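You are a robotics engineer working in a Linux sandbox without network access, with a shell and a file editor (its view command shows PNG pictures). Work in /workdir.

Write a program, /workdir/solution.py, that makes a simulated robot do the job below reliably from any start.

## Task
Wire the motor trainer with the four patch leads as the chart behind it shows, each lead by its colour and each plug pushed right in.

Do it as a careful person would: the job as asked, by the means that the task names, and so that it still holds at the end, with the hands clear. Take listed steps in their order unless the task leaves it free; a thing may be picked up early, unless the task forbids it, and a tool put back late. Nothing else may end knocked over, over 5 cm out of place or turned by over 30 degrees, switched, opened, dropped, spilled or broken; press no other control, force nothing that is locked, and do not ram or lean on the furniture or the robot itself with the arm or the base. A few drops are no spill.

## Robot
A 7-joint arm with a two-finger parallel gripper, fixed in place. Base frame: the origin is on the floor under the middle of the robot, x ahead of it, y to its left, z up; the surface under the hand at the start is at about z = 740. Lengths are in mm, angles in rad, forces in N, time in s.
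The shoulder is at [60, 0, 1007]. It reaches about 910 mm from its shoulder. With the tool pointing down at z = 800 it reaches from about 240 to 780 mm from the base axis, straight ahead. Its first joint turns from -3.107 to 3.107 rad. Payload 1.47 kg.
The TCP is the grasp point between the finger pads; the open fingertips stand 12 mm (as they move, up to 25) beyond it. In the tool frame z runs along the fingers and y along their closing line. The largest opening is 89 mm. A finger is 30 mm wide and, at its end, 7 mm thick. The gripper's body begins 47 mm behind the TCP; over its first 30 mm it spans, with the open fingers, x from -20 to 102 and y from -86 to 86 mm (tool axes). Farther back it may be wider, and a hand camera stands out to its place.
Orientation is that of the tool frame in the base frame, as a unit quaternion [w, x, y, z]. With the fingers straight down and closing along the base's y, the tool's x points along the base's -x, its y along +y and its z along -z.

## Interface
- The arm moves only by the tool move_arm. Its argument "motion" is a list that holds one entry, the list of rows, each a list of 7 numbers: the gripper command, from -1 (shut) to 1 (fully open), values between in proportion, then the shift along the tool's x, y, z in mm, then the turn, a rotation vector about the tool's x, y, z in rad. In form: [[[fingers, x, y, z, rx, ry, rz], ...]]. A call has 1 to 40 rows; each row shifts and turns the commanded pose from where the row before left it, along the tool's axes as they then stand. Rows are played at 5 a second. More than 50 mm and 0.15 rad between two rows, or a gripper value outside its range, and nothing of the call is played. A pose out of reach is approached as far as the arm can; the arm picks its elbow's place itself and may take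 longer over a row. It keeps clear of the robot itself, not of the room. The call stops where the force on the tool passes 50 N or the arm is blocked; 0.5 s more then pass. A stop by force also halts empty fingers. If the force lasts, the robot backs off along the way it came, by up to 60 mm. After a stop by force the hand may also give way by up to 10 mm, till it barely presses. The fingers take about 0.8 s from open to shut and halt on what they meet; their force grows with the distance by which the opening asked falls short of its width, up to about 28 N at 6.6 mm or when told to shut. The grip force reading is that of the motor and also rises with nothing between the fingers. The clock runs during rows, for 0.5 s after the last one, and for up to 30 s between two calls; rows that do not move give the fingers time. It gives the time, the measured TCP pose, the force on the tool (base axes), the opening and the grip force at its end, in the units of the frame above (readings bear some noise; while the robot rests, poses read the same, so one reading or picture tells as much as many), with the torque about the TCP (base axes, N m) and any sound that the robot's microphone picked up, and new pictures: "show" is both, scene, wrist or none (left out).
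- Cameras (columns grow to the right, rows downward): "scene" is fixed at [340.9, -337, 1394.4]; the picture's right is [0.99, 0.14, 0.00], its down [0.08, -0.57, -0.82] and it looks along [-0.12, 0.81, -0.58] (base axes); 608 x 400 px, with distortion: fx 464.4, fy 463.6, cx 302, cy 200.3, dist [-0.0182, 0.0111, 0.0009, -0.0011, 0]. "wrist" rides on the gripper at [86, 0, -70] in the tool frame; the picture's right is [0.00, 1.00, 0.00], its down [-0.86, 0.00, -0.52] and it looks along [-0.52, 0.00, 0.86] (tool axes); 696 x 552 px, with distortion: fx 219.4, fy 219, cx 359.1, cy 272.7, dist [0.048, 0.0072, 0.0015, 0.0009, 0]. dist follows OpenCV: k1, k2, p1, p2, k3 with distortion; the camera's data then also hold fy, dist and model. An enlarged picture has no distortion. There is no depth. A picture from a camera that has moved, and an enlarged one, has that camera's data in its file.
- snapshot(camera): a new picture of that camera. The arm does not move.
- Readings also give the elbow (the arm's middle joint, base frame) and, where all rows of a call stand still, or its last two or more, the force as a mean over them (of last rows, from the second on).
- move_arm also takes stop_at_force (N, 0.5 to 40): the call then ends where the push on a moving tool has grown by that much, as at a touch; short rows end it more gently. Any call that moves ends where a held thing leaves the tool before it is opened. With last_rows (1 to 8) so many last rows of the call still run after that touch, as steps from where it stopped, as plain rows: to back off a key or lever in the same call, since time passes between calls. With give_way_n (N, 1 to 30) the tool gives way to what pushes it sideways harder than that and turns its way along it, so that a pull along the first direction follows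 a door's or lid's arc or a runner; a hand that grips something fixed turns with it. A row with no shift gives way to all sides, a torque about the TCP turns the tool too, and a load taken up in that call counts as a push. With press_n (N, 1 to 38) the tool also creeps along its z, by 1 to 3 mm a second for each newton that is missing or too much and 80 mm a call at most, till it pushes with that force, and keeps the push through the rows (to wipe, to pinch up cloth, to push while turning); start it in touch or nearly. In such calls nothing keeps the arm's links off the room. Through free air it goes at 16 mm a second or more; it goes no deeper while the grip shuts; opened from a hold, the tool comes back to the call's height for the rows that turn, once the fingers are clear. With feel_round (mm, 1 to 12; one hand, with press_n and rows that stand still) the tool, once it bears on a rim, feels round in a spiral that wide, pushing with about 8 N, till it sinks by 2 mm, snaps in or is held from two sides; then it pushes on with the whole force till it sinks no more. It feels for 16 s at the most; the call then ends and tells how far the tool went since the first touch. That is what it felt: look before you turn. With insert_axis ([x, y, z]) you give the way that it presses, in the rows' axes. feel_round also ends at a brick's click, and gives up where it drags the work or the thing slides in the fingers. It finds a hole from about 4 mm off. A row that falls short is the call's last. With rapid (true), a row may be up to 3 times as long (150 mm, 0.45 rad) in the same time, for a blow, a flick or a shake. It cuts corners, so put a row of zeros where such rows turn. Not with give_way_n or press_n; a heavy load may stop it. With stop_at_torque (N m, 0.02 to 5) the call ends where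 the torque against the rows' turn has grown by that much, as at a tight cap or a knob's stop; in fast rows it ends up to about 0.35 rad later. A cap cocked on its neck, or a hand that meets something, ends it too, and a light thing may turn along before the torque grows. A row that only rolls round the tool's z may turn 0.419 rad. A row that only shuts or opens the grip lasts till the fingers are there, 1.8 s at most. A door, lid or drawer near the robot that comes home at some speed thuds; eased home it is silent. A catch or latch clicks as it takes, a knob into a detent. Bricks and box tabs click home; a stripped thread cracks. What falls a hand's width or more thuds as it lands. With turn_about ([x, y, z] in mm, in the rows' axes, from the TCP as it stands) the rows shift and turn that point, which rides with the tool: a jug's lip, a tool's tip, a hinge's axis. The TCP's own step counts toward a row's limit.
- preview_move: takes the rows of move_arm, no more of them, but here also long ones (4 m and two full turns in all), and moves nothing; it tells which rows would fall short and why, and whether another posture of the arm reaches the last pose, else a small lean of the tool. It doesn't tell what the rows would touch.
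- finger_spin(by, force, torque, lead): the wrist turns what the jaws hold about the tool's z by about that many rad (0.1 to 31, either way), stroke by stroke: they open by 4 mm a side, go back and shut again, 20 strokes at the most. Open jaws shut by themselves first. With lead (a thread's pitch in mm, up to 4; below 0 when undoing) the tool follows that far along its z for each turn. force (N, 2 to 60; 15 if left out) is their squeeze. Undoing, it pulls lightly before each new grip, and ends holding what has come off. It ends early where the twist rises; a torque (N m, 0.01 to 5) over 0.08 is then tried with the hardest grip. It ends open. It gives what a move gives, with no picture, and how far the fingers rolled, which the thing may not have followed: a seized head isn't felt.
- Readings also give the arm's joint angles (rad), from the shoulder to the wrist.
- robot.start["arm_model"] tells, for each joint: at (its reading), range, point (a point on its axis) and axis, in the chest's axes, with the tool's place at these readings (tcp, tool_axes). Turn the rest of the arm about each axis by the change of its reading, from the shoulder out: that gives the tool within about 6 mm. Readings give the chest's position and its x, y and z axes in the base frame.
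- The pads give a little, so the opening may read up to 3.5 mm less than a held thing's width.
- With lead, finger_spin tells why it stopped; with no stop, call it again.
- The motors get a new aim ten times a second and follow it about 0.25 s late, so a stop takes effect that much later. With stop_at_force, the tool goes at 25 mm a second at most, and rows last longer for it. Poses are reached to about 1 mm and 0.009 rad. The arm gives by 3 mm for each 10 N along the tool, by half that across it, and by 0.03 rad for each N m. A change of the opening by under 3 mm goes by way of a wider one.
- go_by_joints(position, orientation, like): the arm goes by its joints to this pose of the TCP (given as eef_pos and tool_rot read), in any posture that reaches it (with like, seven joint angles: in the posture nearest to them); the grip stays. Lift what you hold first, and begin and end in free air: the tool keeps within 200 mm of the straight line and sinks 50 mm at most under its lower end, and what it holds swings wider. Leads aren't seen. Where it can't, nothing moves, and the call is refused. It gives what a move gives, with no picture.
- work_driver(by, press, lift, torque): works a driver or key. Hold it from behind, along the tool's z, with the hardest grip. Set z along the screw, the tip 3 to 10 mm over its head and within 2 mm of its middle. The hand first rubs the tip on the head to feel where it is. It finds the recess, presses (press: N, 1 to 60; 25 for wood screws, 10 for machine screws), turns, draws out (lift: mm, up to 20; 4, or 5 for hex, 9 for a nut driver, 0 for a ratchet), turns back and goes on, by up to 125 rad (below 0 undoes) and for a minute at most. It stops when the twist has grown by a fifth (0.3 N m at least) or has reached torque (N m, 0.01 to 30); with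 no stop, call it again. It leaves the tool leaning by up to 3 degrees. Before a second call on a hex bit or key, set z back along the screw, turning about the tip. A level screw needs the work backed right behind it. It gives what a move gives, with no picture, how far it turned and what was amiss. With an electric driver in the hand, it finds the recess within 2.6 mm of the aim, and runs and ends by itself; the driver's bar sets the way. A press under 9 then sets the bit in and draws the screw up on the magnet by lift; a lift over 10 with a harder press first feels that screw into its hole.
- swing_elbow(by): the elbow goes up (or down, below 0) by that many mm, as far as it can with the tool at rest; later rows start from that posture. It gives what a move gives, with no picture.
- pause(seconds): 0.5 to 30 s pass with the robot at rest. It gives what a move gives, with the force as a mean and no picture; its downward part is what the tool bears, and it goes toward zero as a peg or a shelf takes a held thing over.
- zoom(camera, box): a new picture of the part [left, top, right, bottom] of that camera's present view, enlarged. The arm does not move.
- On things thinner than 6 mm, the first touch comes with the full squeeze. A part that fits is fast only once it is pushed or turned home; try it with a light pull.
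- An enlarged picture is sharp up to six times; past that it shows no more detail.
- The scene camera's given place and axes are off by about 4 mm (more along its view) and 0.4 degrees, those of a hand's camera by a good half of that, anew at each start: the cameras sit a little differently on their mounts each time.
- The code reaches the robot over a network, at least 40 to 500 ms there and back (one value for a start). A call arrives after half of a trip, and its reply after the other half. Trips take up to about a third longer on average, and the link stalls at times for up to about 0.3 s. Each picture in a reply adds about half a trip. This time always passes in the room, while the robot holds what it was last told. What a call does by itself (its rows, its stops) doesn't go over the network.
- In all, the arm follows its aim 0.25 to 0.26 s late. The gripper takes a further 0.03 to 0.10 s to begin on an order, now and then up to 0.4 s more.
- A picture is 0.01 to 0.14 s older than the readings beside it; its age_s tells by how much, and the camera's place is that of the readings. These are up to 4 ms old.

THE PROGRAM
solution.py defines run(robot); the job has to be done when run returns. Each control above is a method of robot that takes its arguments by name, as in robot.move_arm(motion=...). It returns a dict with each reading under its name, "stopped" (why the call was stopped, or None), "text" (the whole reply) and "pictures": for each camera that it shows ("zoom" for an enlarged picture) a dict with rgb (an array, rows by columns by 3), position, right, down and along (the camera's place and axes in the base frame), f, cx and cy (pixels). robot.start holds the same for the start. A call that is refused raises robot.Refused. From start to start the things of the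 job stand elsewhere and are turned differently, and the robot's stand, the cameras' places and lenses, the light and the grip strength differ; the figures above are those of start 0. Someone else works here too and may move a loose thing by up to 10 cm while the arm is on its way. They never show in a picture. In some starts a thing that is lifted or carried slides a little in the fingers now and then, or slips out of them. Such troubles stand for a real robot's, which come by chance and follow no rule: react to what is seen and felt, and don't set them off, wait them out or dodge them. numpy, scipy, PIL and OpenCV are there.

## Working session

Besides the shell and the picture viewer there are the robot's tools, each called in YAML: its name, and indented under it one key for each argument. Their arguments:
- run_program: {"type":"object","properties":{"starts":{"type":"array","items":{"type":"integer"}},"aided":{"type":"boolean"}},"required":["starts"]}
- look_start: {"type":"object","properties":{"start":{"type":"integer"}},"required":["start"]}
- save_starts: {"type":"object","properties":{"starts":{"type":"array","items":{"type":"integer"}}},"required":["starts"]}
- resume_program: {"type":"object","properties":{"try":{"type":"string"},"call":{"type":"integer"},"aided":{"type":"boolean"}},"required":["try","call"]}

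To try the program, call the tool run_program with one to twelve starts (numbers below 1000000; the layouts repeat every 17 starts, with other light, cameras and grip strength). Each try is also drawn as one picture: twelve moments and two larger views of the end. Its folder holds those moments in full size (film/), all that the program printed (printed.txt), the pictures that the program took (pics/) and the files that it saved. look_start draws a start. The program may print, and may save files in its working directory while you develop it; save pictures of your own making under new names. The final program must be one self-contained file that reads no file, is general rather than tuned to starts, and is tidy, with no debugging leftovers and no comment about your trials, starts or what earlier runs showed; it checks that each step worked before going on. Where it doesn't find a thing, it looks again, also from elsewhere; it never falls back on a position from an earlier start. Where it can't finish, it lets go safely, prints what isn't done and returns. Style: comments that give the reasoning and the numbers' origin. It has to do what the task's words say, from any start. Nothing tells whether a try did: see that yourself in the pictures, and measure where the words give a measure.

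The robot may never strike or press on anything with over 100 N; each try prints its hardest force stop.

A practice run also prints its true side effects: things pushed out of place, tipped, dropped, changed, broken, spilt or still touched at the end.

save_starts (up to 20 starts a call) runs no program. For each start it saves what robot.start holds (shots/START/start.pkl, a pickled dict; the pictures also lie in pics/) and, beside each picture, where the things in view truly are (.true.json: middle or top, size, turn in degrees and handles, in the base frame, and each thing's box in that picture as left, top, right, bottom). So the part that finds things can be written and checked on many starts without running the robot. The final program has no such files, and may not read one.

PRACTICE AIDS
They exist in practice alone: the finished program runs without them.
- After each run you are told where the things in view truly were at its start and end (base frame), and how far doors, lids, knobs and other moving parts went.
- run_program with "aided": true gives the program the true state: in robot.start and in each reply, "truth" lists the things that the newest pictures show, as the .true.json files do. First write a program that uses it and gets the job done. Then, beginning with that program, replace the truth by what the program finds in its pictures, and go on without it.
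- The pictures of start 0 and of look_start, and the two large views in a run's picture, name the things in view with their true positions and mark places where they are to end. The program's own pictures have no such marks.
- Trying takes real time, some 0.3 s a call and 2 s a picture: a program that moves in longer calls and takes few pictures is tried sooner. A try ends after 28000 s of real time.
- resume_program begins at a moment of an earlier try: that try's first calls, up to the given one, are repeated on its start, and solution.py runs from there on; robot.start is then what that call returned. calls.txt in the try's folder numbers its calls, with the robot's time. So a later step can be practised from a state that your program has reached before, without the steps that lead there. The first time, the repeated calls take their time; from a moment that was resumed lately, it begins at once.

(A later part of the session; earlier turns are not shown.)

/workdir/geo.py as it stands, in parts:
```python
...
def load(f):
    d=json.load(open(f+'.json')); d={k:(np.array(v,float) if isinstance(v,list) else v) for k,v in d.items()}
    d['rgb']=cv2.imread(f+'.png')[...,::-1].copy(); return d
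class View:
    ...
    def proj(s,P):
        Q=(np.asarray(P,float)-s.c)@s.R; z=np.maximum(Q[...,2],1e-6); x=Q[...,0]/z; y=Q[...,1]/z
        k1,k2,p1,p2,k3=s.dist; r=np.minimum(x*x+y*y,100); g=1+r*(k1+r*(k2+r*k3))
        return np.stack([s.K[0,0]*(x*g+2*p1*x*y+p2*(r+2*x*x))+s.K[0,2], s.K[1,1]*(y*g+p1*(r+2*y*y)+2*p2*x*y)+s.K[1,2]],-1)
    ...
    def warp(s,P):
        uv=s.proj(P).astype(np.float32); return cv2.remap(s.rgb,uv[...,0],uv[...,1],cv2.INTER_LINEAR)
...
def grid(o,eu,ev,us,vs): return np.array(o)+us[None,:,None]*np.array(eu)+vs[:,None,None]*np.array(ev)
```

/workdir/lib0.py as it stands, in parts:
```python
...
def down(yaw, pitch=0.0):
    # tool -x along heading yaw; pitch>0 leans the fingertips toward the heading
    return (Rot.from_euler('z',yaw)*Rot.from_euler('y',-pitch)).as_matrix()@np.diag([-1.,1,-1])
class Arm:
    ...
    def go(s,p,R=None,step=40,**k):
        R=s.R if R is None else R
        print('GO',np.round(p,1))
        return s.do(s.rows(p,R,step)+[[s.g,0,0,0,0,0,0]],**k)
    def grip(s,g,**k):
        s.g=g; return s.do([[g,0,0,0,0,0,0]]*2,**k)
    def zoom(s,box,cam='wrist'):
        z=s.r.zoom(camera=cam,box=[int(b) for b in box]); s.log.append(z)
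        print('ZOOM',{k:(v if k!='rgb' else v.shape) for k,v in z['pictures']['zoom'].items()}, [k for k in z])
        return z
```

View /workdir/tmp/a.png

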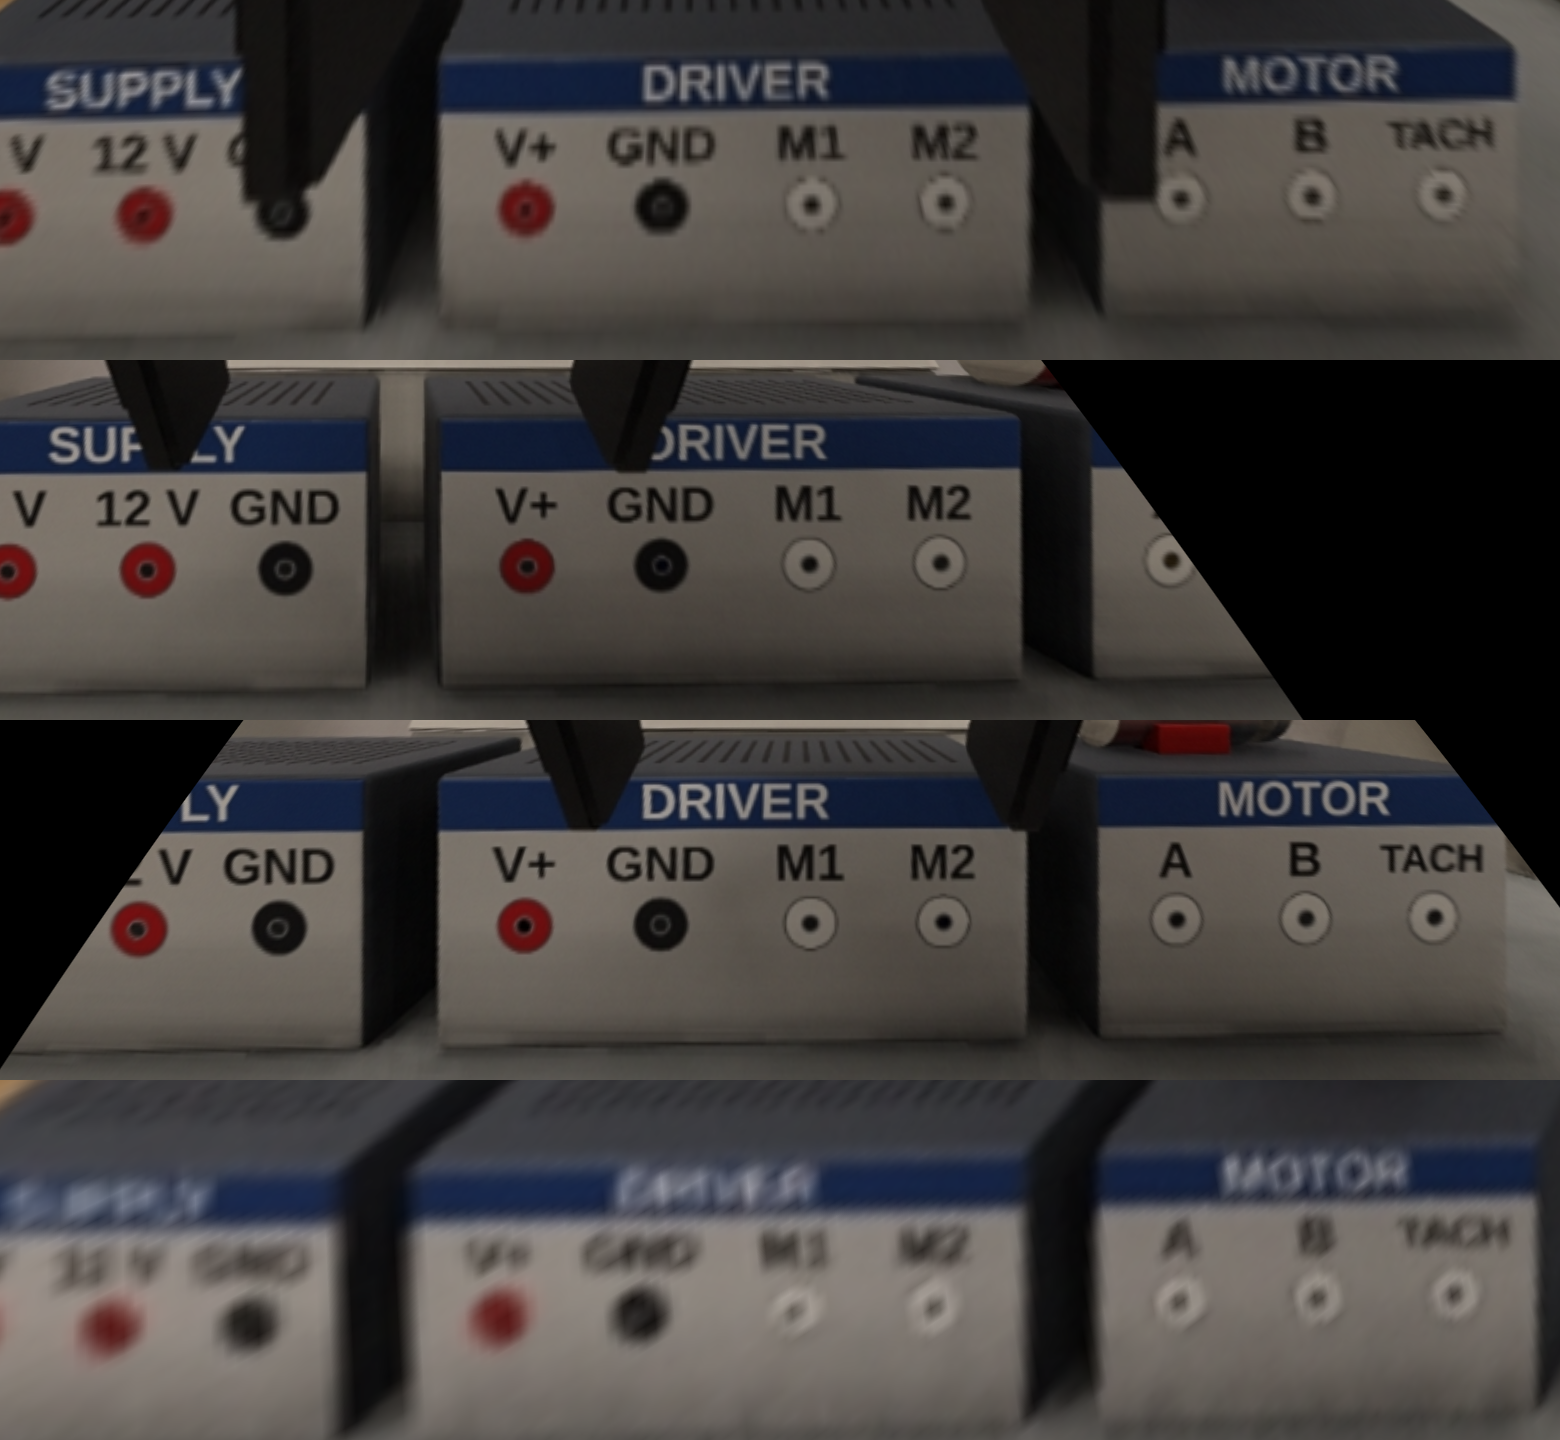

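View /workdir/tmp/b.png

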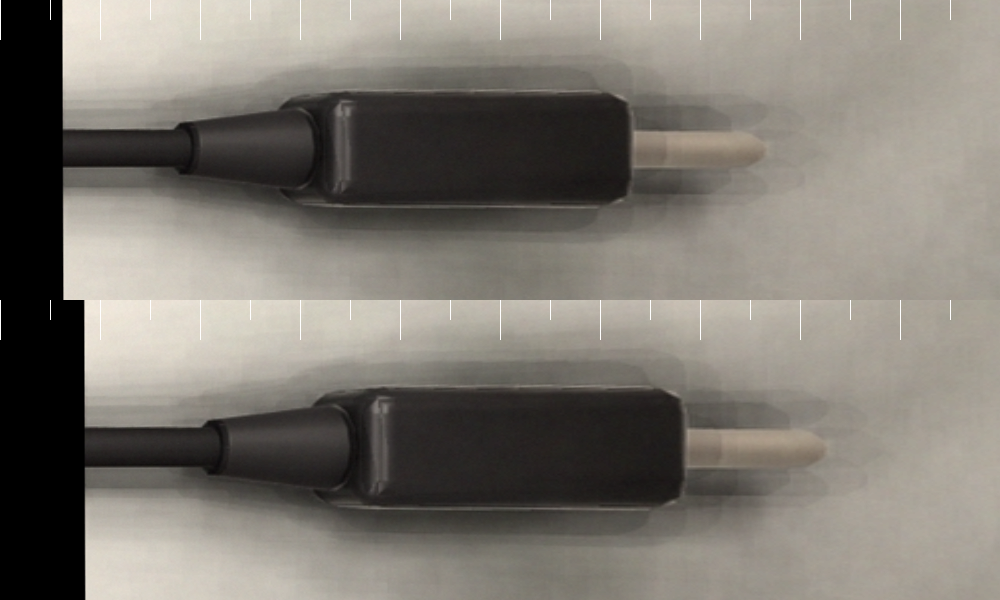

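```bash
cd /workdir; python3 - <<'EOF'
from geo import *
import re,glob
from scipy.spatial.transform import Rotation as Rot
L=[l for l in open('runs/003_start0/printed.txt') if l.startswith('t:')]
calls=[l.split() for l in open('runs/003_start0/calls.txt')]
idx=[int(c[0]) for c in calls if c[3]=='move_arm']
for i,l in zip(idx,L):
    p=np.array(eval(re.search(r'eef_pos: (\[.*?\])',l)[1])); q=eval(re.search(r'tool_rot: (\[.*?\])',l)[1])
    try: v=View(load(f'runs/003_start0/pics/{i:03d}_wrist'))
    except Exception: continue
    R=Rot.from_quat(q[1:]+q[:1]).as_matrix()
    print(i,np.round(R.T@(v.c-p),2),np.round(v.c-p-R@[86,0,-70],2),np.round((R.T@v.R).T.ravel(),4))
EOF
cat > f1.py <<'EOF'
from geo import *
import pickle,time
TABLE=740.
SOCK=[-240,-195,-150,-70,-25,25,70,150,195,240]
NAMES=['5 V','12 V','GND','V+','GND','M1','M2','A','B','TACH']
def face_picture(k=4):
    im=np.zeros((90*k,540*k,3),np.uint8); im[:]=(45,47,52)
    px=lambda u,h:(int(round((u+270)*k)),int(round((90-h)*k)))
    def text(t,u,h,col):
        sc=0.5*k*(0.8 if t=='TACH' else 1); (w,hh),_=cv2.getTextSize(t,0,sc,2*k); x,y=px(u,h); cv2.putText(im,t,(x-w//2+k,y+hh//2-k//2),0,sc,col,2*k)
    for t,a,b in (('SUPPLY',-267,-123),('DRIVER',-98,98),('MOTOR',123,267)):
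        cv2.rectangle(im,px(a,0),px(b,72),(170,165,160),-1); cv2.rectangle(im,px(a,72),px(b,90),(25,50,110),-1); text(t,(a+b)/2,81,(170,170,175))
    for i,(u,t) in enumerate(zip(SOCK,NAMES)):
        col=(25,25,25) if t=='GND' else (160,25,25) if i<4 else (200,195,190)
        cv2.circle(im,px(u,40),9*k,col,-1); cv2.circle(im,px(u,40),9*k,(40,40,40),k//2); cv2.circle(im,px(u,40),int(2.6*k),(20,20,20),-1); text(t,u,60,(25,25,25))
    return im
def find(v):
    T=cv2.resize(face_picture(),(108,10),interpolation=cv2.INTER_AREA).astype(np.float32)
    def feat(a):
        a=np.log(a.astype(np.float32)+8); return np.stack([a.mean(-1),1.5*(a[...,0]-a[...,1]),1.5*(a[...,2]-a[...,1])],-1)
    T=feat(T); T-=T.mean((0,1)); T/=np.linalg.norm(T)
    F=feat(cv2.GaussianBlur(v.rgb,(0,0),0.8))
    hs=TABLE+90-4.5-9*np.arange(10); us=np.arange(-700,700,5.); ds=np.arange(350,900,4.)
    best=[]
    for yaw in np.radians(np.arange(-100,100,1.5)):
        n=np.array([np.cos(yaw),np.sin(yaw),0]); e=np.array([n[1],-n[0],0])
        G=grid([0,0,0],e,n,us,ds).astype(np.float32)
        num=0;s1=0;s2=0
        for h,t in zip(hs,T):
            uv=v.proj(G+[0,0,h]).astype(np.float32); W=cv2.remap(F,uv[...,0],uv[...,1],cv2.INTER_LINEAR,borderValue=tuple(map(float,F.mean((0,1)))))
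            num=num+cv2.matchTemplate(W,t[None],cv2.TM_CCORR); s1=s1+W; s2=s2+(W*W).sum(-1)
        def win(a): c=np.cumsum(a,1,dtype=float); c=np.concatenate([0*c[:,:1],c],1); return c[:,108:]-c[:,:-108]
        var=win(s2)-(win(s1)**2).sum(-1)/1080
        sc=num/np.sqrt(np.maximum(var,10)); sc[ds<v.c@n+50]=0
        i,j=np.unravel_index(sc.argmax(),sc.shape); best.append((sc[i,j],np.degrees(yaw),*(n*ds[i]+e*(us[j]+267.5))[:2]))
    best=np.array(best); b=best[best[:,0].argmax()]
    return b,best[abs(best[:,1]-b[1])>12,0].max()
if __name__=='__main__':
    out={}
    for i in range(17):
        d=pickle.load(open(f'shots/{i}/start.pkl','rb')); t=time.time()
        r=find(View(d['pictures']['scene'])); out[i]=r[0]; print(i,np.round(r[0],2),round(r[1],2),round(time.time()-t,1),flush=True)
    pickle.dump(out,open('tmp/tr.pkl','wb'))
EOF
python3 f1.py
```

```text
1 [ 84.63  -0.09 -69.93] [ 1.05  0.89 -0.07] [-1.400e-03  1.000e+00  1.100e-03 -8.563e-01 -6.000e-04 -5.165e-01
 -5.165e-01 -1.700e-03  8.563e-01]
2 [ 8.436e+01  6.000e-02 -7.004e+01] [1.14 1.18 0.04] [-0.000e+00  1.000e+00  3.000e-04 -8.556e-01  2.000e-04 -5.177e-01
 -5.177e-01 -3.000e-04  8.556e-01]
4 [ 8.497e+01  7.000e-02 -6.965e+01] [0.71 0.8  0.19] [-5.000e-04  1.000e+00  2.600e-03 -8.559e-01  9.000e-04 -5.172e-01
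 -5.172e-01 -2.500e-03  8.559e-01]
6 [ 84.59  -0.09 -69.3 ] [1.2  1.03 0.06] [ 0.      1.      0.0024 -0.8556  0.0013 -0.5177 -0.5177 -0.0021  0.8556]
8 [ 84.56   0.25 -69.62] [0.87 1.18 0.35] [-1.100e-03  1.000e+00  6.000e-04 -8.563e-01 -6.000e-04 -5.166e-01
 -5.166e-01 -1.100e-03  8.563e-01]
10 [ 8.438e+01 -2.000e-02 -6.980e+01] [ 1.19  1.1  -0.2 ] [-4.000e-04  1.000e+00  5.000e-04 -8.556e-01 -1.000e-04 -5.176e-01
 -5.176e-01 -6.000e-04  8.556e-01]
11 [ 84.52  -0.74 -69.83] [ 1.16  1.18 -0.18] [ 1.000e-04  1.000e+00  9.000e-04 -8.556e-01  5.000e-04 -5.177e-01
 -5.177e-01 -7.000e-04  8.556e-01]
13 [ 84.29  -0.8  -69.86] [ 1.29  1.38 -0.14] [-4.000e-04  1.000e+00  1.400e-03 -8.552e-01  4.000e-04 -5.183e-01
 -5.183e-01 -1.500e-03  8.552e-01]
15 [ 84.4   -0.41 -69.84] [ 0.88  1.4  -0.16] [-1.30e-03  1.00e+00  1.60e-03 -8.56e-01 -2.00e-04 -5.17e-01 -5.17e-01
 -2.10e-03  8.56e-01]
17 [ 84.42  -0.11 -70.07] [0.6  1.47 0.08] [-1.600e-03  1.000e+00  2.200e-03 -8.570e-01 -3.000e-04 -5.153e-01
 -5.153e-01 -2.700e-03  8.570e-01]
19 [ 84.48  -0.55 -69.87] [ 1.    1.27 -0.12] [-1.600e-03  1.000e+00  2.000e-03 -8.568e-01 -4.000e-04 -5.157e-01
 -5.157e-01 -2.500e-03  8.568e-01]
22 [ 84.36  -0.62 -70.07] [1.1  1.37 0.08] [-1.400e-03  1.000e+00  1.800e-03 -8.567e-01 -2.000e-04 -5.157e-01
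 -5.157e-01 -2.300e-03  8.567e-01]
24 [ 84.23  -0.68 -70.07] [1.2  1.47 0.08] [-1.500e-03  1.000e+00  2.000e-03 -8.569e-01 -2.000e-04 -5.155e-01
 -5.155e-01 -2.500e-03  8.569e-01]
0 [  0.84  45.5  349.09 472.94] 0.31 12.1
1 [  0.85  45.5  417.63 478.48] 0.27 11.9
2 [  0.79  45.5  438.29 542.31] 0.3 12.0
3 [8.4000e-01 5.0000e-01 5.4135e+02 7.7230e+01] 0.24 11.6
4 [  0.84  45.5  499.68 476.37] 0.29 11.8
5 [  0.83  45.5  454.84 509.22] 0.3 11.7
6 [  0.84  45.5  434.72 545.81] 0.27 11.5
7 [  0.78  45.5  411.28 557.63] 0.28 10.9
8 [  0.82  44.   389.13 434.86] 0.31 12.0
9 [  0.83  45.5  368.22 549.47] 0.27 11.7
10 [  0.81  45.5  431.63 414.26] 0.29 12.5
11 [  0.81  45.5  494.56 414.1 ] 0.26 12.2
12 [  0.81  45.5  400.29 439.44] 0.28 12.5
13 [  0.8   45.5  431.63 414.26] 0.28 12.8
14 [8.0000e-01 5.0000e-01 5.5365e+02 4.2330e+01] 0.27 13.8
15 [  0.79  45.5  383.99 444.25] 0.28 14.0
16 [8.0000e-01 5.0000e-01 5.4517e+02 9.7260e+01] 0.26 14.0
```

```bash
cd /workdir; python3 - <<'EOF'
from geo import *
import pickle
tr=pickle.load(open('tmp/tr.pkl','rb'))
ims=[]
for i in range(17):
    d=pickle.load(open(f'shots/{i}/start.pkl','rb')); v=View(d['pictures']['scene'])
    _,yaw,x,y=tr[i]; yaw=np.radians(round(yaw/45)*45); n=np.array([np.cos(yaw),np.sin(yaw),0]); e=np.array([n[1],-n[0],0]); o=np.array([x,y,744])
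    im=v.warp(grid(o,e,n,np.arange(-400,400,1.75),np.arange(20,-420,-1.75))); im=np.clip(im*1.4,0,255).astype(np.uint8)
    for u,c in zip([-195,-150,-70,-25,25,70,150,195],[(255,0,0),(0,0,0),(255,0,0),(0,0,0),(255,255,0),(0,0,255),(0,0,255),(255,255,0)]):
        cv2.circle(im,(int((u+400)/1.75),11),5,c,-1);cv2.circle(im,(int((u+400)/1.75),11),5,(255,255,255),1)
    sh=np.array([60,0,0])-o
    cv2.putText(im,f'{i} sh u={sh@e:.0f} d={-sh@n:.0f}',(5,245),0,0.5,(0,255,0),1); ims.append(im)
ims+= [ims[0]*0]*3
cv2.imwrite('tmp/a.png',np.vstack([np.hstack(ims[4*k:4*k+4]) for k in range(5)])[...,::-1])
EOF
```

```text
(no output)
```

View /workdir/tmp/a.png

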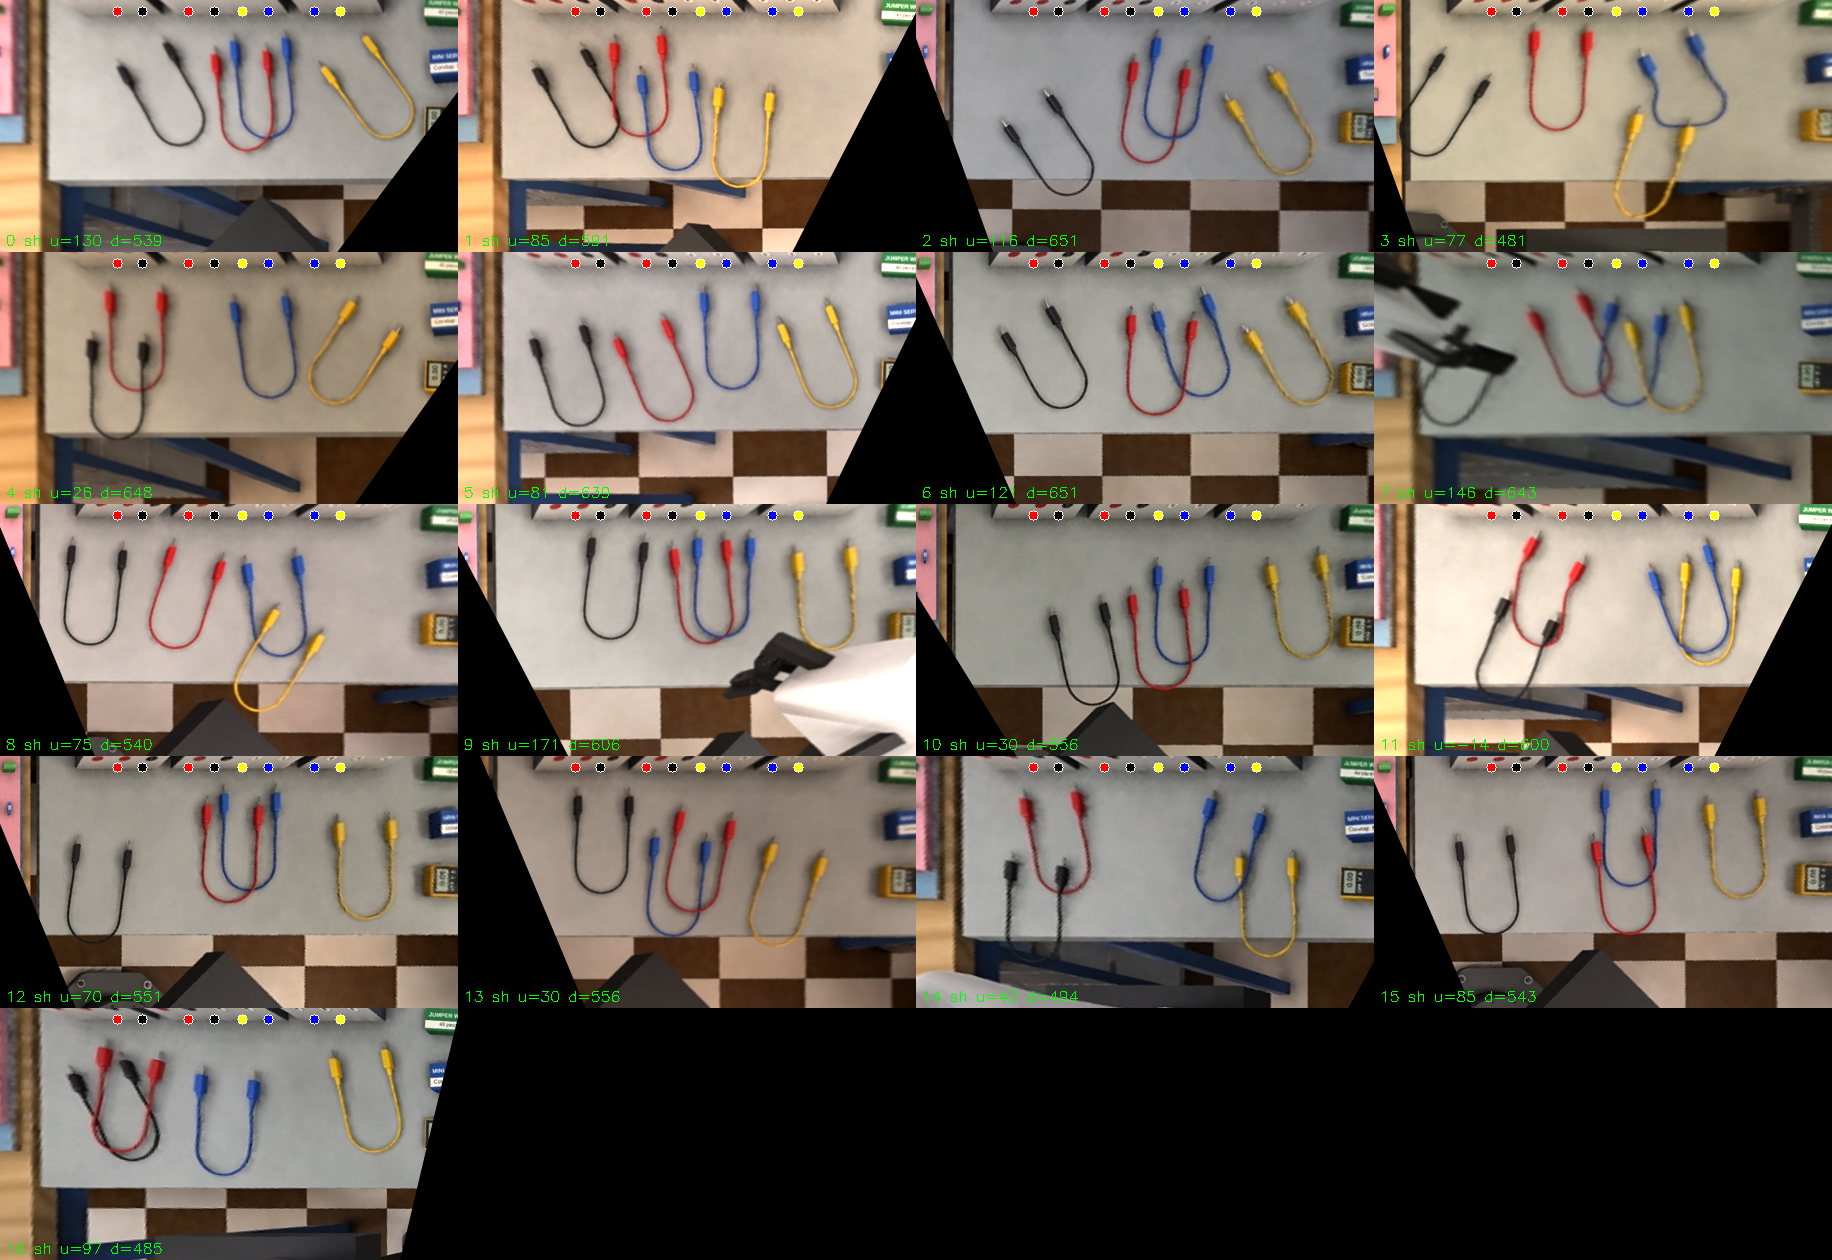

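```bash
cd /workdir; cat > f2.py <<'EOF'
from f1 import *
import re
from scipy.spatial.transform import Rotation as Rot
from scipy.optimize import least_squares
def readings(run):
    L=[l for l in open(run+'/printed.txt') if l.startswith('t:')]
    calls=[l.split() for l in open(run+'/calls.txt')]
    idx=[int(c[0]) for c in calls if c[3]=='move_arm']; out={}
    for i,l in zip(idx,L):
        p=np.array(eval(re.search(r'eef_pos: (\[.*?\])',l)[1])); q=eval(re.search(r'tool_rot: (\[.*?\])',l)[1])
        out[i]=(p,Rot.from_quat(q[1:]+q[:1]).as_matrix())
    return out
def ring_t(i,k=4,half=12):
    a=np.arange(-half*k,half*k+1)/k; r=np.hypot(*np.meshgrid(a,a))
    col=(25,25,25) if NAMES[i]=='GND' else (140,22,22) if i<4 else (195,190,185)
    im=np.empty(r.shape+(3,),np.float32); im[:]=(160,155,150)
    im[r<9]=40; im[r<8.4]=col; im[r<3.2]=120; im[r<2.5]=15
    return cv2.GaussianBlur(im,(0,0),2)
def rings(v,S,e,rng=8,k=4):
    out=[]
    for i,s in enumerate(S):
        a=np.arange(-(12+rng)*k,(12+rng)*k+1)/k
        G=grid(s,e,[0,0,1],a,a); uv=v.proj(G[[0,0,-1,-1],[0,-1,0,-1]])
        if (uv<0).any() or (uv>np.array(v.rgb.shape[1::-1])-1).any(): continue
        W=v.warp(G).astype(np.float32); sc=cv2.matchTemplate(W,ring_t(i),cv2.TM_CCOEFF_NORMED)
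        r,c=np.unravel_index(sc.argmax(),sc.shape)
        if not(0<r<len(sc)-1 and 0<c<len(sc)-1): continue
        sub=lambda a,b,c:0.5*(a-c)/(a-2*b+c)
        du=(c+sub(*sc[r,c-1:c+2]))/k-rng; dz=(r+sub(*sc[r-1:r+2,c]))/k-rng
        out.append((i,sc[r,c],v.proj(s+du*e+[0,0,dz])))
    return out
if __name__=='__main__':
    run='runs/003_start0'; rd=readings(run)
    e=np.array([.7071,-.7071,0]); S=np.array([354.5,476.3,782])+np.outer(SOCK,e)
    obs=[]
    a=np.arctan2(0.5175,0.8557); M=np.array([[0,1,0],[-np.cos(a),0,-np.sin(a)],[-np.sin(a),0,np.cos(a)]]).T
    for i in range(1,25):
        for nm in('wrist','zoom'):
            try: v=View(load(f'{run}/pics/{i:03d}_{nm}'))
            except Exception: continue
            if v.c[2]>1300: continue
            r=rings(v,S,e); print(i,nm,[(j,round(float(s),2)) for j,s,_ in r])
            j0=max(k for k in rd if k<=i)
            obs+=[(i,v,rd[j0][0],j,uv) for j,s,uv in r if s>0.7]
    for mode in (0,1):
        def res(x):
            S=np.array(x[:3])+np.outer(np.array(SOCK)+np.r_[0,x[10:19]],[np.sin(x[3]),-np.cos(x[3]),0]); dR=Rot.from_rotvec(x[7:10]).as_matrix(); o=[]
            for i,v,p,j,uv in obs:
                R=v.R@M.T; c=(p+R@[86,0,-70] if mode else v.c)+R@x[4:7]; d=R@dR@R.T@v.ray(uv); w=S[j]-c; o.append(w-d*(w@d))
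            return np.ravel(o)
        s=least_squares(res,np.r_[354.5,476.3,782,np.pi/4,np.zeros(15)],loss='soft_l1',f_scale=0.2)
        print(np.round(s.x,4),np.degrees(s.x[3]),np.std(s.fun),np.median(abs(s.fun)))
        r=s.fun.reshape(-1,3); ii=np.array([o[0] for o in obs])
        for i in sorted(set(ii)): print(i,np.round(r[ii==i].mean(0),2),np.round(r[ii==i].std(0),2))
EOF
python3 f2.py
```

```text
1 wrist [(0, 0.95), (1, 0.95), (2, 0.59), (3, 0.95), (4, 0.98), (5, 0.88), (6, 0.88), (7, 0.53), (8, 0.85), (9, 0.85)]
2 wrist [(0, 0.98), (2, 0.99), (3, 0.99), (5, 0.93), (6, 0.92)]
3 zoom [(2, 0.98), (3, 0.98)]
4 wrist [(0, 0.98), (1, 0.98), (2, 0.99), (3, 0.97), (4, 0.99), (5, 0.93), (6, 0.92)]
5 zoom [(2, 0.98), (3, 0.97)]
6 wrist [(2, 0.99), (3, 0.99), (4, 0.99), (5, 0.96), (6, 0.94), (7, 0.94), (8, 0.94), (9, 0.92)]
7 zoom [(4, 0.98), (5, 0.91), (6, 0.9)]
8 wrist [(4, 0.99), (5, 0.94), (6, 0.95), (7, 0.94), (8, 0.94), (9, 0.94)]
9 zoom [(7, 0.9), (8, 0.9), (9, 0.88)]
10 wrist [(4, 0.99), (5, 0.93), (6, 0.37), (7, 0.96), (8, 0.95), (9, 0.77)]
11 wrist [(0, 0.8), (1, 0.97), (2, 0.99), (3, 0.85), (4, 0.99), (5, 0.95)]
13 wrist [(0, 0.36), (1, 0.5), (2, 0.99), (3, 0.41), (4, 0.99)]
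14 zoom []
15 wrist [(3, 0.42)]
17 wrist [(2, 0.39), (3, 0.45)]
18 zoom []
19 wrist [(0, 0.36), (2, 0.53), (3, 0.99), (4, 0.99), (5, 0.97)]
20 zoom []
22 wrist [(0, 0.94), (1, 0.94), (2, 0.21), (3, 0.97), (4, 0.98), (5, 0.91), (6, 0.91)]
24 wrist [(0, 0.42), (1, 0.41), (2, 0.98), (3, 0.97), (4, 0.98), (5, 0.91), (6, 0.91)]
[ 3.555738e+02  4.764129e+02  7.820713e+02  7.851000e-01  4.990000e-01
 -1.905000e-01  4.126000e-01  3.000000e-04 -4.900000e-03 -1.400000e-03
 -1.193000e-01 -2.673000e-01 -3.908000e-01 -3.652000e-01 -5.062000e-01
 -6.466000e-01 -6.092000e-01 -6.346000e-01 -8.763000e-01] 44.98044018469636 0.20284616378044476 0.10454597732532989
1 [-0.16  0.19 -0.04] [0.12 0.18 0.06]
2 [ 0.17 -0.35  0.19] [0.11 0.27 0.22]
3 [-0.09 -0.56 -0.43] [0.01 0.07 0.05]
4 [-0.05  0.2   0.19] [0.07 0.07 0.16]
5 [ 0.14 -0.14  0.02] [0.02 0.05 0.01]
6 [-0.01 -0.1   0.05] [0.05 0.21 0.07]
7 [ 0.   -0.13 -0.16] [0.03 0.03 0.03]
8 [ 0.06 -0.01 -0.  ] [0.08 0.02 0.01]
9 [-0.05 -0.13 -0.22] [0.02 0.02 0.01]
10 [0.04 0.16 0.11] [0.08 0.1  0.06]
11 [ 0.28 -0.19  0.  ] [0.22 0.11 0.11]
13 [-0.52  0.04 -0.41] [0.19 0.02 0.07]
19 [-0.27  0.06 -0.28] [0.09 0.05 0.01]
22 [ 0.16 -0.06  0.06] [0.08 0.11 0.04]
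24 [-0.1   0.17  0.01] [0.07 0.04 0.03]
[ 3.551562e+02  4.753740e+02  7.823186e+02  7.849000e-01 -1.636000e-01
 -6.907000e-01 -7.350000e-02  4.000000e-04 -3.400000e-03 -9.000000e-04
 -2.426000e-01 -4.617000e-01 -6.070000e-01 -5.404000e-01 -6.241000e-01
 -6.790000e-01 -4.661000e-01 -4.773000e-01 -6.376000e-01] 44.970517852428785 0.20336899462830782 0.10587487259474493
1 [-0.2   0.11 -0.08] [0.16 0.18 0.1 ]
2 [ 0.12 -0.05  0.26] [0.15 0.22 0.16]
3 [ 0.1  -0.51 -0.25] [0.01 0.1  0.07]
4 [-0.17  0.2   0.06] [0.13 0.11 0.14]
5 [ 0.19 -0.17  0.02] [0.06 0.03 0.  ]
6 [ 0.05 -0.1   0.04] [0.1  0.17 0.03]
7 [ 0.2  -0.26 -0.08] [0.08 0.04 0.01]
8 [-0.03  0.04  0.07] [0.06 0.01 0.01]
9 [-0.05 -0.04 -0.12] [0.01 0.01 0.01]
10 [0.04 0.07 0.06] [0.04 0.06 0.08]
11 [ 0.22 -0.22 -0.1 ] [0.2  0.09 0.09]
13 [-0.47  0.06 -0.39] [0.12 0.05 0.1 ]
19 [-0.39 -0.13 -0.57] [0.07 0.05 0.02]
22 [ 0.2  -0.01  0.06] [0.15 0.09 0.04]
24 [-0.04  0.27  0.08] [0.05 0.06 0.05]
```

```bash
cd /workdir; cat lib0.py > solution.py; cat >> solution.py <<'EOF'
O=np.array([354.8,475.8,0]); H=np.pi/4
N=np.array([np.cos(H),np.sin(H),0]); E=np.array([N[1],-N[0],0])
def W(u,d,z): return O+u*E-d*N+[0,0,z]
def L(p): q=np.array(p)-O; return np.round([q@E,-q@N,q[2]],1)
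def plugs(a,col):
    out=[]
    for t in a.last['truth']:
        if 'patch plug' in t['name']:
            print('   ',t['name'],L(t['centre']),t['yaw']+45,t['tilt'],t['foot_top_z'])
            if col in t['name']: out.append(t)
    return out
def run(robot):
    a=Arm(robot)
    def st(tag): print('##',tag,L(a.p),'F',L(O+a.last['contact_force']),a.last['stopped'],a.last['finger_gap'],a.last.get('heard'))
    def do(col,sel,u,fine=False):
        a.g=-0.35
        a.go(W(u,120,900),down(H),show='both')
        ps=[t for t in plugs(a,col) if t['centre'][2]<775]
        t=min(ps,key=lambda t:sel*L(t['centre'])[0]); y=np.radians((t['yaw']+45+90)%180-90+45); h=np.array([np.cos(y),np.sin(y),0])
        c=np.array(t['centre'])-7*h; c[2]=0
        a.go(c+[0,0,860],down(y))
        a.go(c+[0,0,790],down(y),show='wrist')
        a.go(c+[0,0,766.5],down(y),step=5,stop_at_force=5)
        a.grip(-1); st('grip'); z=a.p[2]+36; z=min(z,804)
        a.go(a.p+[0,0,50],down(y),step=15)
        a.go(W(u,55,z+10),down(H),step=15,show='both')
        a.go(W(u,42,z),down(H),step=5); st('pre')
        if fine:
            for d in ([0,.5,0],[0,.5,0],[0,-.5,0],[0,-.5,0],[0,0,0],[0,0,.5],[0,0,.5],[0,0,-.5],[0,0,-.5],[0,2,0],[0,-2,0],[0,0,2],[0,0,-2]):
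                a.do([[-1]+d+[0,0,0]]); st(d)
        a.go(W(u,40,z),down(H),step=5); st('pre')
        a.zoom([300,295,416,387])
        if fine:
            for k in range(14):
                a.do([[-1,-2,0,0,0,0,0]]); st('in')
                if k in (2,5): a.zoom([300,295,416,387])
                if np.linalg.norm(a.last['contact_force'])>22: break
        else:
            a.do([[-1,-2,0,0,0,0,0]]*15,stop_at_force=20); st('in')
        a.zoom([300,295,416,387])
        a.grip(-0.5); st('open')
        a.go(a.p+[0,0,40],down(H),show='both')
        plugs(a,col)
    do('red',-1,-70,True)
    do('red',1,-195)
    do('black',1,-25)
    do('black',1,-150)
    a.go(W(0,120,950),down(H),show='both'); plugs(a,'red')
EOF
```

```text
(no output)
```

run_program:
  starts: [0]
  aided: true

```text
start 0: the program ran to its end; ended at 142 s after 85 calls; force stops 3, the hardest at 60 N; side effects: none; picture: runs/004_start0/film.png
truly, at the start (base frame, mm): red patch lead middle [241.0, 325.0, 744.0]; red patch plug middle [275.0, 430.0, 746.0], turned -42.0 degrees; red patch plug middle [342.0, 370.0, 746.0], turned -42.0 degrees; black patch lead middle [159.0, 420.0, 743.0]; black patch plug middle [148.0, 530.0, 746.0], turned -18.0 degrees; black patch plug middle [233.0, 502.0, 746.0], turned -18.0 degrees; yellow patch lead middle [427.0, 168.0, 743.0]; yellow patch plug middle [398.0, 275.0, 746.0], turned -9.0 degrees; yellow patch plug middle [487.0, 261.0, 746.0], turned -9.0 degrees; blue patch lead middle [281.0, 317.0, 743.0]; blue patch plug middle [314.0, 423.0, 746.0], turned -42.0 degrees; blue patch plug middle [382.0, 363.0, 746.0], turned -42.0 degrees; wiring chart middle [504.0, 628.0, 915.0], turned -46.0 degrees
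truly, at the end (base frame, mm): red patch lead middle [206.0, 514.0, 804.0]; red patch plug middle [205.0, 601.0, 781.0], turned -180.0 degrees; red patch plug middle [297.0, 516.0, 782.0], turned -45.0 degrees; black patch lead middle [177.0, 474.0, 756.0]; black patch plug middle [240.0, 573.0, 782.0], turned -45.0 degrees; black patch plug middle [254.0, 515.0, 746.0], turned -29.0 degrees; yellow patch lead middle [427.0, 168.0, 743.0]; yellow patch plug middle [398.0, 275.0, 746.0], turned -9.0 degrees; yellow patch plug middle [487.0, 261.0, 746.0], turned -9.0 degrees; blue patch lead middle [281.0, 317.0, 743.0]; blue patch plug middle [314.0, 423.0, 746.0], turned -42.0 degrees; blue patch plug middle [382.0, 363.0, 746.0], turned -42.0 degrees; wiring chart middle [504.0, 628.0, 915.0], turned -46.0 degrees; blue fuse middle [27.0, 694.0, 762.0], turned -45.0 degrees; servo carton middle [559.0, 132.0, 750.0], turned -41.0 degrees; terminal plug middle [77.0, 743.0, 765.0], turned -45.0 degrees
 -0.04, -0.19] | torque: [-0.02, 0.0, 0.04] | finger_gap: 22.2 | grasp_force: 0.0 | joint angles: [1.066, 0.625, 0.244, 1.672, -0.18, 0.873, -2.538] | elbow: [153.9, 192.0, 1215.4] | joints allow a turn about the tool's z of: [6.283, -0.873] | chest position: [0.1, 0.0, 1006.9] | chest axes: [[1.0, 0.0, 0.0], [0.0, 1.0, 0.0], [0.0, 0.0, 1.0]] | stops so far: 3, the hardest at 60 N
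## open [-149.8   18.7  804.6] F [ 0.5 -0.1  0.7] None 22.2 None
GO [235.7 568.5 844.6]
t: 138.6 | eef_pos: [235.5, 570.1, 844.8] | tool_rot: [0.002, -0.383, 0.924, -0.001] | contact_force: [0.4, 0.3, 0.0] | torque: [-0.02, -0.03, 0.02] | finger_gap: 22.2 | grasp_force: 0.0 | joint angles: [1.058, 0.564, 0.264, 1.646, -0.176, 0.955, -2.546] | elbow: [145.6, 180.0, 1224.7] | joints allow a turn about the tool's z of: [6.283, -0.873] | chest position: [0.1, 0.0, 1006.9] | chest axes: [[1.0, 0.0, 0.0], [0.0, 1.0, 0.0], [0.0, 0.0, 1.0]] | stops so far: 3, the hardest at 60 N
    red patch plug [-194.5   17.4  781. ] -135.0 91 [775.0, 788.0]
    red patch plug [-69.3  12.4 782. ] 0.0 90 [776.0, 788.0]
    black patch plug [-149.9   12.4  782. ] 0.0 90 [776.0, 788.0]
    black patch plug [-99.   43.6 746. ] 16.0 90 [740.0, 752.0]
    yellow patch plug [172.5 111.4 746. ] 36.0 90 [740.0, 752.0]
    yellow patch plug [245.4  58.4 746. ] 36.0 90 [740.0, 752.0]
    blue patch plug [  8.5  66.2 746. ] 3.0 90 [740.0, 752.0]
    blue patch plug [ 99.   60.5 746. ] 3.0 90 [740.0, 752.0]
GO [269.9 390.9 950. ]
t: 141.2 | eef_pos: [271.9, 392.3, 948.0] | tool_rot: [0.002, -0.383, 0.924, -0.001] | contact_force: [-0.7, -0.2, -0.3] | torque: [0.04, -0.01, -0.02] | finger_gap: 22.2 | grasp_force: 0.0 | joint angles: [0.808, -0.059, 0.265, 2.162, 0.014, 1.037, -2.864] | elbow: [73.2, 33.7, 1301.9] | joints allow a turn about the tool's z of: [5.934, -0.175] | chest position: [0.1, 0.0, 1006.9] | chest axes: [[1.0, 0.0, 0.0], [0.0, 1.0, 0.0], [0.0, 0.0, 1.0]] | stops so far: 3, the hardest at 60 N
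    red patch plug [-194.5   17.4  781. ] -135.0 91 [775.0, 788.0]
    red patch plug [-69.3  12.4 782. ] 0.0 90 [776.0, 788.0]
    black patch plug [-149.9   12.4  782. ] 0.0 90 [776.0, 788.0]
    black patch plug [-99.   43.6 746. ] 16.0 90 [740.0, 752.0]
    yellow patch plug [172.5 111.4 746. ] 36.0 90 [740.0, 752.0]
    yellow patch plug [245.4  58.4 746. ] 36.0 90 [740.0, 752.0]
    blue patch plug [  8.5  66.2 746. ] 3.0 90 [740.0, 752.0]
    blue patch plug [ 99.   60.5 746. ] 3.0 90 [740.0, 752.0]
```

```bash
cd /workdir; grep -E '^##|(red|black) patch|heard' runs/004_start0/printed.txt | sed 's/^t:.*heard/heard/'; ls runs/004_start0/pics/*.png | xargs -n1 basename | tr '\n' ' '
```

```text
    red patch plug [-24.   88.8 746. ] 3.0 90 [740.0, 752.0]
    red patch plug [ 65.8  83.9 746. ] 3.0 90 [740.0, 752.0]
    black patch plug [-184.6  107.9  746. ] 27.0 90 [740.0, 752.0]
    black patch plug [-104.7   67.6  746. ] 27.0 90 [740.0, 752.0]
## grip [ 66.1  91.6 766.5] F [ 0.4 -0.1  0.7] None 11.9 None
## pre [-69.4  42.1 803. ] F [ 0.1  0.3 -0.5] None 11.9 None
## [0, 0.5, 0] [-69.4  42.  802.9] F [-0.4 -0.3  0.1] None 11.9 None
## [0, 0.5, 0] [-70.5  41.4 802.9] F [0. 0. 0.] None 11.9 None
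## [0, -0.5, 0] [-70.2  41.2 801.8] F [-0.6 -0.4 -0.1] None 11.9 None
## [0, -0.5, 0] [-69.7  41.8 802.1] F [0.6 0.3 0.2] None 11.9 None
## [0, 0, 0] [-69.9  41.7 802.3] F [-0.1  0.   0.7] None 11.9 None
## [0, 0, 0.5] [-69.9  41.7 802.3] F [-0.2 -0.6 -1. ] None 11.9 None
## [0, 0, 0.5] [-70.3  41.6 801.3] F [ 0.6 -0.1  0.5] None 11.9 None
## [0, 0, -0.5] [-70.1  41.7 802.1] F [ 0.2 -0.2  0.4] None 11.9 None
## [0, 0, -0.5] [-70.1  41.7 802. ] F [-0.9  0.6  0. ] None 11.9 None
## [0, 2, 0] [-71.9  42.2 802. ] F [-0.8  0.6 -1.3] None 11.9 None
## [0, -2, 0] [-70.3  41.9 802. ] F [-0.6 -0.4  0.4] None 11.9 None
## [0, 0, 2] [-70.1  42.  799.9] F [-0.4 -0.2  0. ] None 11.9 None
## [0, 0, -2] [-70.2  41.9 802.4] F [0.4 0.9 0.2] None 11.9 None
## pre [-69.7  39.7 802.2] F [-0.2 -0.6 -0.1] None 11.9 None
## in [-70.2  38.  802.3] F [-0.4  0.5 -1. ] None 11.9 None
## in [-69.4  35.7 801.9] F [ 0.4  0.6 -0.4] None 11.9 None
## in [-70.   34.4 802.8] F [ 0.8 -0.8 -0.7] None 11.9 None
## in [-69.7  33.  802.7] F [2.2 2.1 0.1] None 11.9 None
## in [-70.   31.8 802.7] F [2.3 3.5 1.2] None 11.9 None
## in [-69.9  28.6 802.5] F [ 1.8  2.7 -0.8] None 11.9 None
## in [-69.8  27.2 802.7] F [3.2 3.  1. ] None 11.9 None
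## in [-69.7  26.6 802.6] F [1.5 6.6 1.7] None 11.9 None
## in [-69.9  25.5 802.7] F [ 4.7 10.3  4.2] None 11.9 None
## in [-69.9  24.7 802.9] F [ 2.3 11.4  5.9] None 11.9 None
heard: snap
## in [-69.9  21.4 802.5] F [2.6 9.5 4.4] None 11.9 snap
## in [-69.9  20.6 802.8] F [ 2.3 10.5  3.4] None 11.9 None
## in [-69.9  20.6 802.9] F [ 3.9 15.9  7.2] None 11.9 None
## in [-69.9  20.5 802.9] F [ 4.  17.1  5.6] None 11.9 None
## open [-69.8  20.6 802.9] F [-0.3 -0.6  0.4] None 22.1 None
    red patch plug [-34.6  81.  746. ] -34.0 90 [740.0, 752.0]
    red patch plug [-70.   13.2 782. ] 0.0 90 [776.0, 788.0]
    black patch plug [-184.6  107.9  746. ] 27.0 90 [740.0, 752.0]
    black patch plug [-104.7   67.6  746. ] 27.0 90 [740.0, 752.0]
    red patch plug [-34.6  81.  746. ] -34.0 90 [740.0, 752.0]
    red patch plug [-70.   13.2 782. ] 0.0 90 [776.0, 788.0]
    black patch plug [-184.6  107.9  746. ] 27.0 90 [740.0, 752.0]
    black patch plug [-104.7   67.6  746. ] 27.0 90 [740.0, 752.0]
## grip [-39.3  85.6 769. ] F [-0.6  0.6  0.1] None 11.9 None
## pre [-195.7   41.8  803. ] F [0.4 1.1 0.7] None 11.9 None
## pre [-194.5   40.3  804.4] F [ 0.8 -0.  -0.3] None 11.9 None
heard: snap | stopped in row 14: the force on the tool changed by as much as was asked; the commanded pose now lies on the row's line, as far along as the tool got
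## in [-194.9   24.2  804.4] F [-0.6  0.8 -1.3] stopped in row 14: the force on the tool changed by as much as was asked; the commanded pose now lies on the row's line, as far along as the tool got 11.9 snap
## open [-194.2   23.4  805.4] F [-1.1 -0.1  0.8] None 21.9 None
    red patch plug [-194.5   13.2  782. ] 78.0 90 [776.0, 788.0]
    red patch plug [-70.   13.2 782. ] 0.0 90 [776.0, 788.0]
    black patch plug [-185.3  107.2  746. ] 27.0 90 [740.0, 752.0]
    black patch plug [-104.7   67.6  746. ] 27.0 90 [740.0, 752.0]
    red patch plug [-194.5   13.2  782. ] 78.0 90 [776.0, 788.0]
    red patch plug [-70.   13.2 782. ] 0.0 90 [776.0, 788.0]
    black patch plug [-185.3  107.2  746. ] 27.0 90 [740.0, 752.0]
    black patch plug [-104.7   67.6  746. ] 27.0 90 [740.0, 752.0]
## grip [-183.8  112.1  769.1] F [0.  1.7 3.8] None 13.0 None
## pre [-114.3   66.1  808.8] F [-14.1  -0.3   0.7] stopped in row 26: the force on the tool passed its limit at 53 N (the readings are from after the stop); the commanded pose is now the measured one 12.7 None
## pre [-112.4   63.1  806.7] F [-14.7  -0.6   0.1] stopped in row 12: the force on the tool passed its limit at 54 N (the readings are from after the stop); the commanded pose is now the measured one 12.7 None
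## in [-118.5   38.5  805.2] F [-12.2   9.8  -0.2] None 12.7 None
## open [-125.1   42.8  803.4] F [-0.6  0.7  0.1] None 22.8 None
    red patch plug [-190.2   14.6  785. ] 140.0 83 [775.0, 795.0]
    red patch plug [-69.3  12.4 782. ] 0.0 90 [776.0, 788.0]
    black patch plug [-137.9   37.2  746. ] 11.0 90 [740.0, 752.0]
    black patch plug [-100.4   57.7  746. ] 44.0 90 [740.0, 752.0]
    red patch plug [-190.2   16.   787. ] 140.0 78 [774.0, 800.0]
    red patch plug [-69.3  12.4 782. ] 0.0 90 [776.0, 788.0]
    black patch plug [-137.9   37.2  746. ] 11.0 90 [740.0, 752.0]
    black patch plug [-100.4   57.7  746. ] 44.0 90 [740.0, 752.0]
## grip [-138.5   44.6  768.4] F [ 0.3 -0.   1.1] None 12.1 None
## pre [-150.5   42.3  804.2] F [ 0.6 -0.4 -0.2] None 12.1 None
## pre [-150.    40.   803.9] F [-0.3 -0.1  0.5] None 12.1 None
heard: snap | stops so far: 3, the hardest at 60 N | stopped in row 15: the force on the tool changed by as much as was asked; the commanded pose now lies on the row's line, as far along as the tool got
## in [-149.9   18.5  804.5] F [ 0.7 -0.8  0.5] stopped in row 15: the force on the tool changed by as much as was asked; the commanded pose now lies on the row's line, as far along as the tool got 12.1 snap
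## open [-149.8   18.7  804.6] F [ 0.5 -0.1  0.7] None 22.2 None
    red patch plug [-194.5   17.4  781. ] -135.0 91 [775.0, 788.0]
    red patch plug [-69.3  12.4 782. ] 0.0 90 [776.0, 788.0]
    black patch plug [-149.9   12.4  782. ] 0.0 90 [776.0, 788.0]
    black patch plug [-99.   43.6 746. ] 16.0 90 [740.0, 752.0]
    red patch plug [-194.5   17.4  781. ] -135.0 91 [775.0, 788.0]
    red patch plug [-69.3  12.4 782. ] 0.0 90 [776.0, 788.0]
    black patch plug [-149.9   12.4  782. ] 0.0 90 [776.0, 788.0]
    black patch plug [-99.   43.6 746. ] 16.0 90 [740.0, 752.0]
000_scene.png 000_wrist.png 001_scene.png 001_wrist.png 003_wrist.png 008_scene.png 008_wrist.png 027_zoom.png 031_zoom.png 036_zoom.png 047_zoom.png 049_scene.png 049_wrist.png 050_scene.png 050_wrist.png 052_wrist.png 057_scene.png 057_wrist.png 060_zoom.png 063_zoom.png 065_scene.png 065_wrist.png 066_scene.png 066_wrist.png 068_wrist.png 074_scene.png 074_wrist.png 078_zoom.png 081_zoom.png 083_scene.png 083_wrist.png 084_scene.png 084_wrist.png 086_wrist.png 091_scene.png 091_wrist.png 094_zoom.png 097_zoom.png 099_scene.png 099_wrist.png 100_scene.png 100_wrist.png 
```

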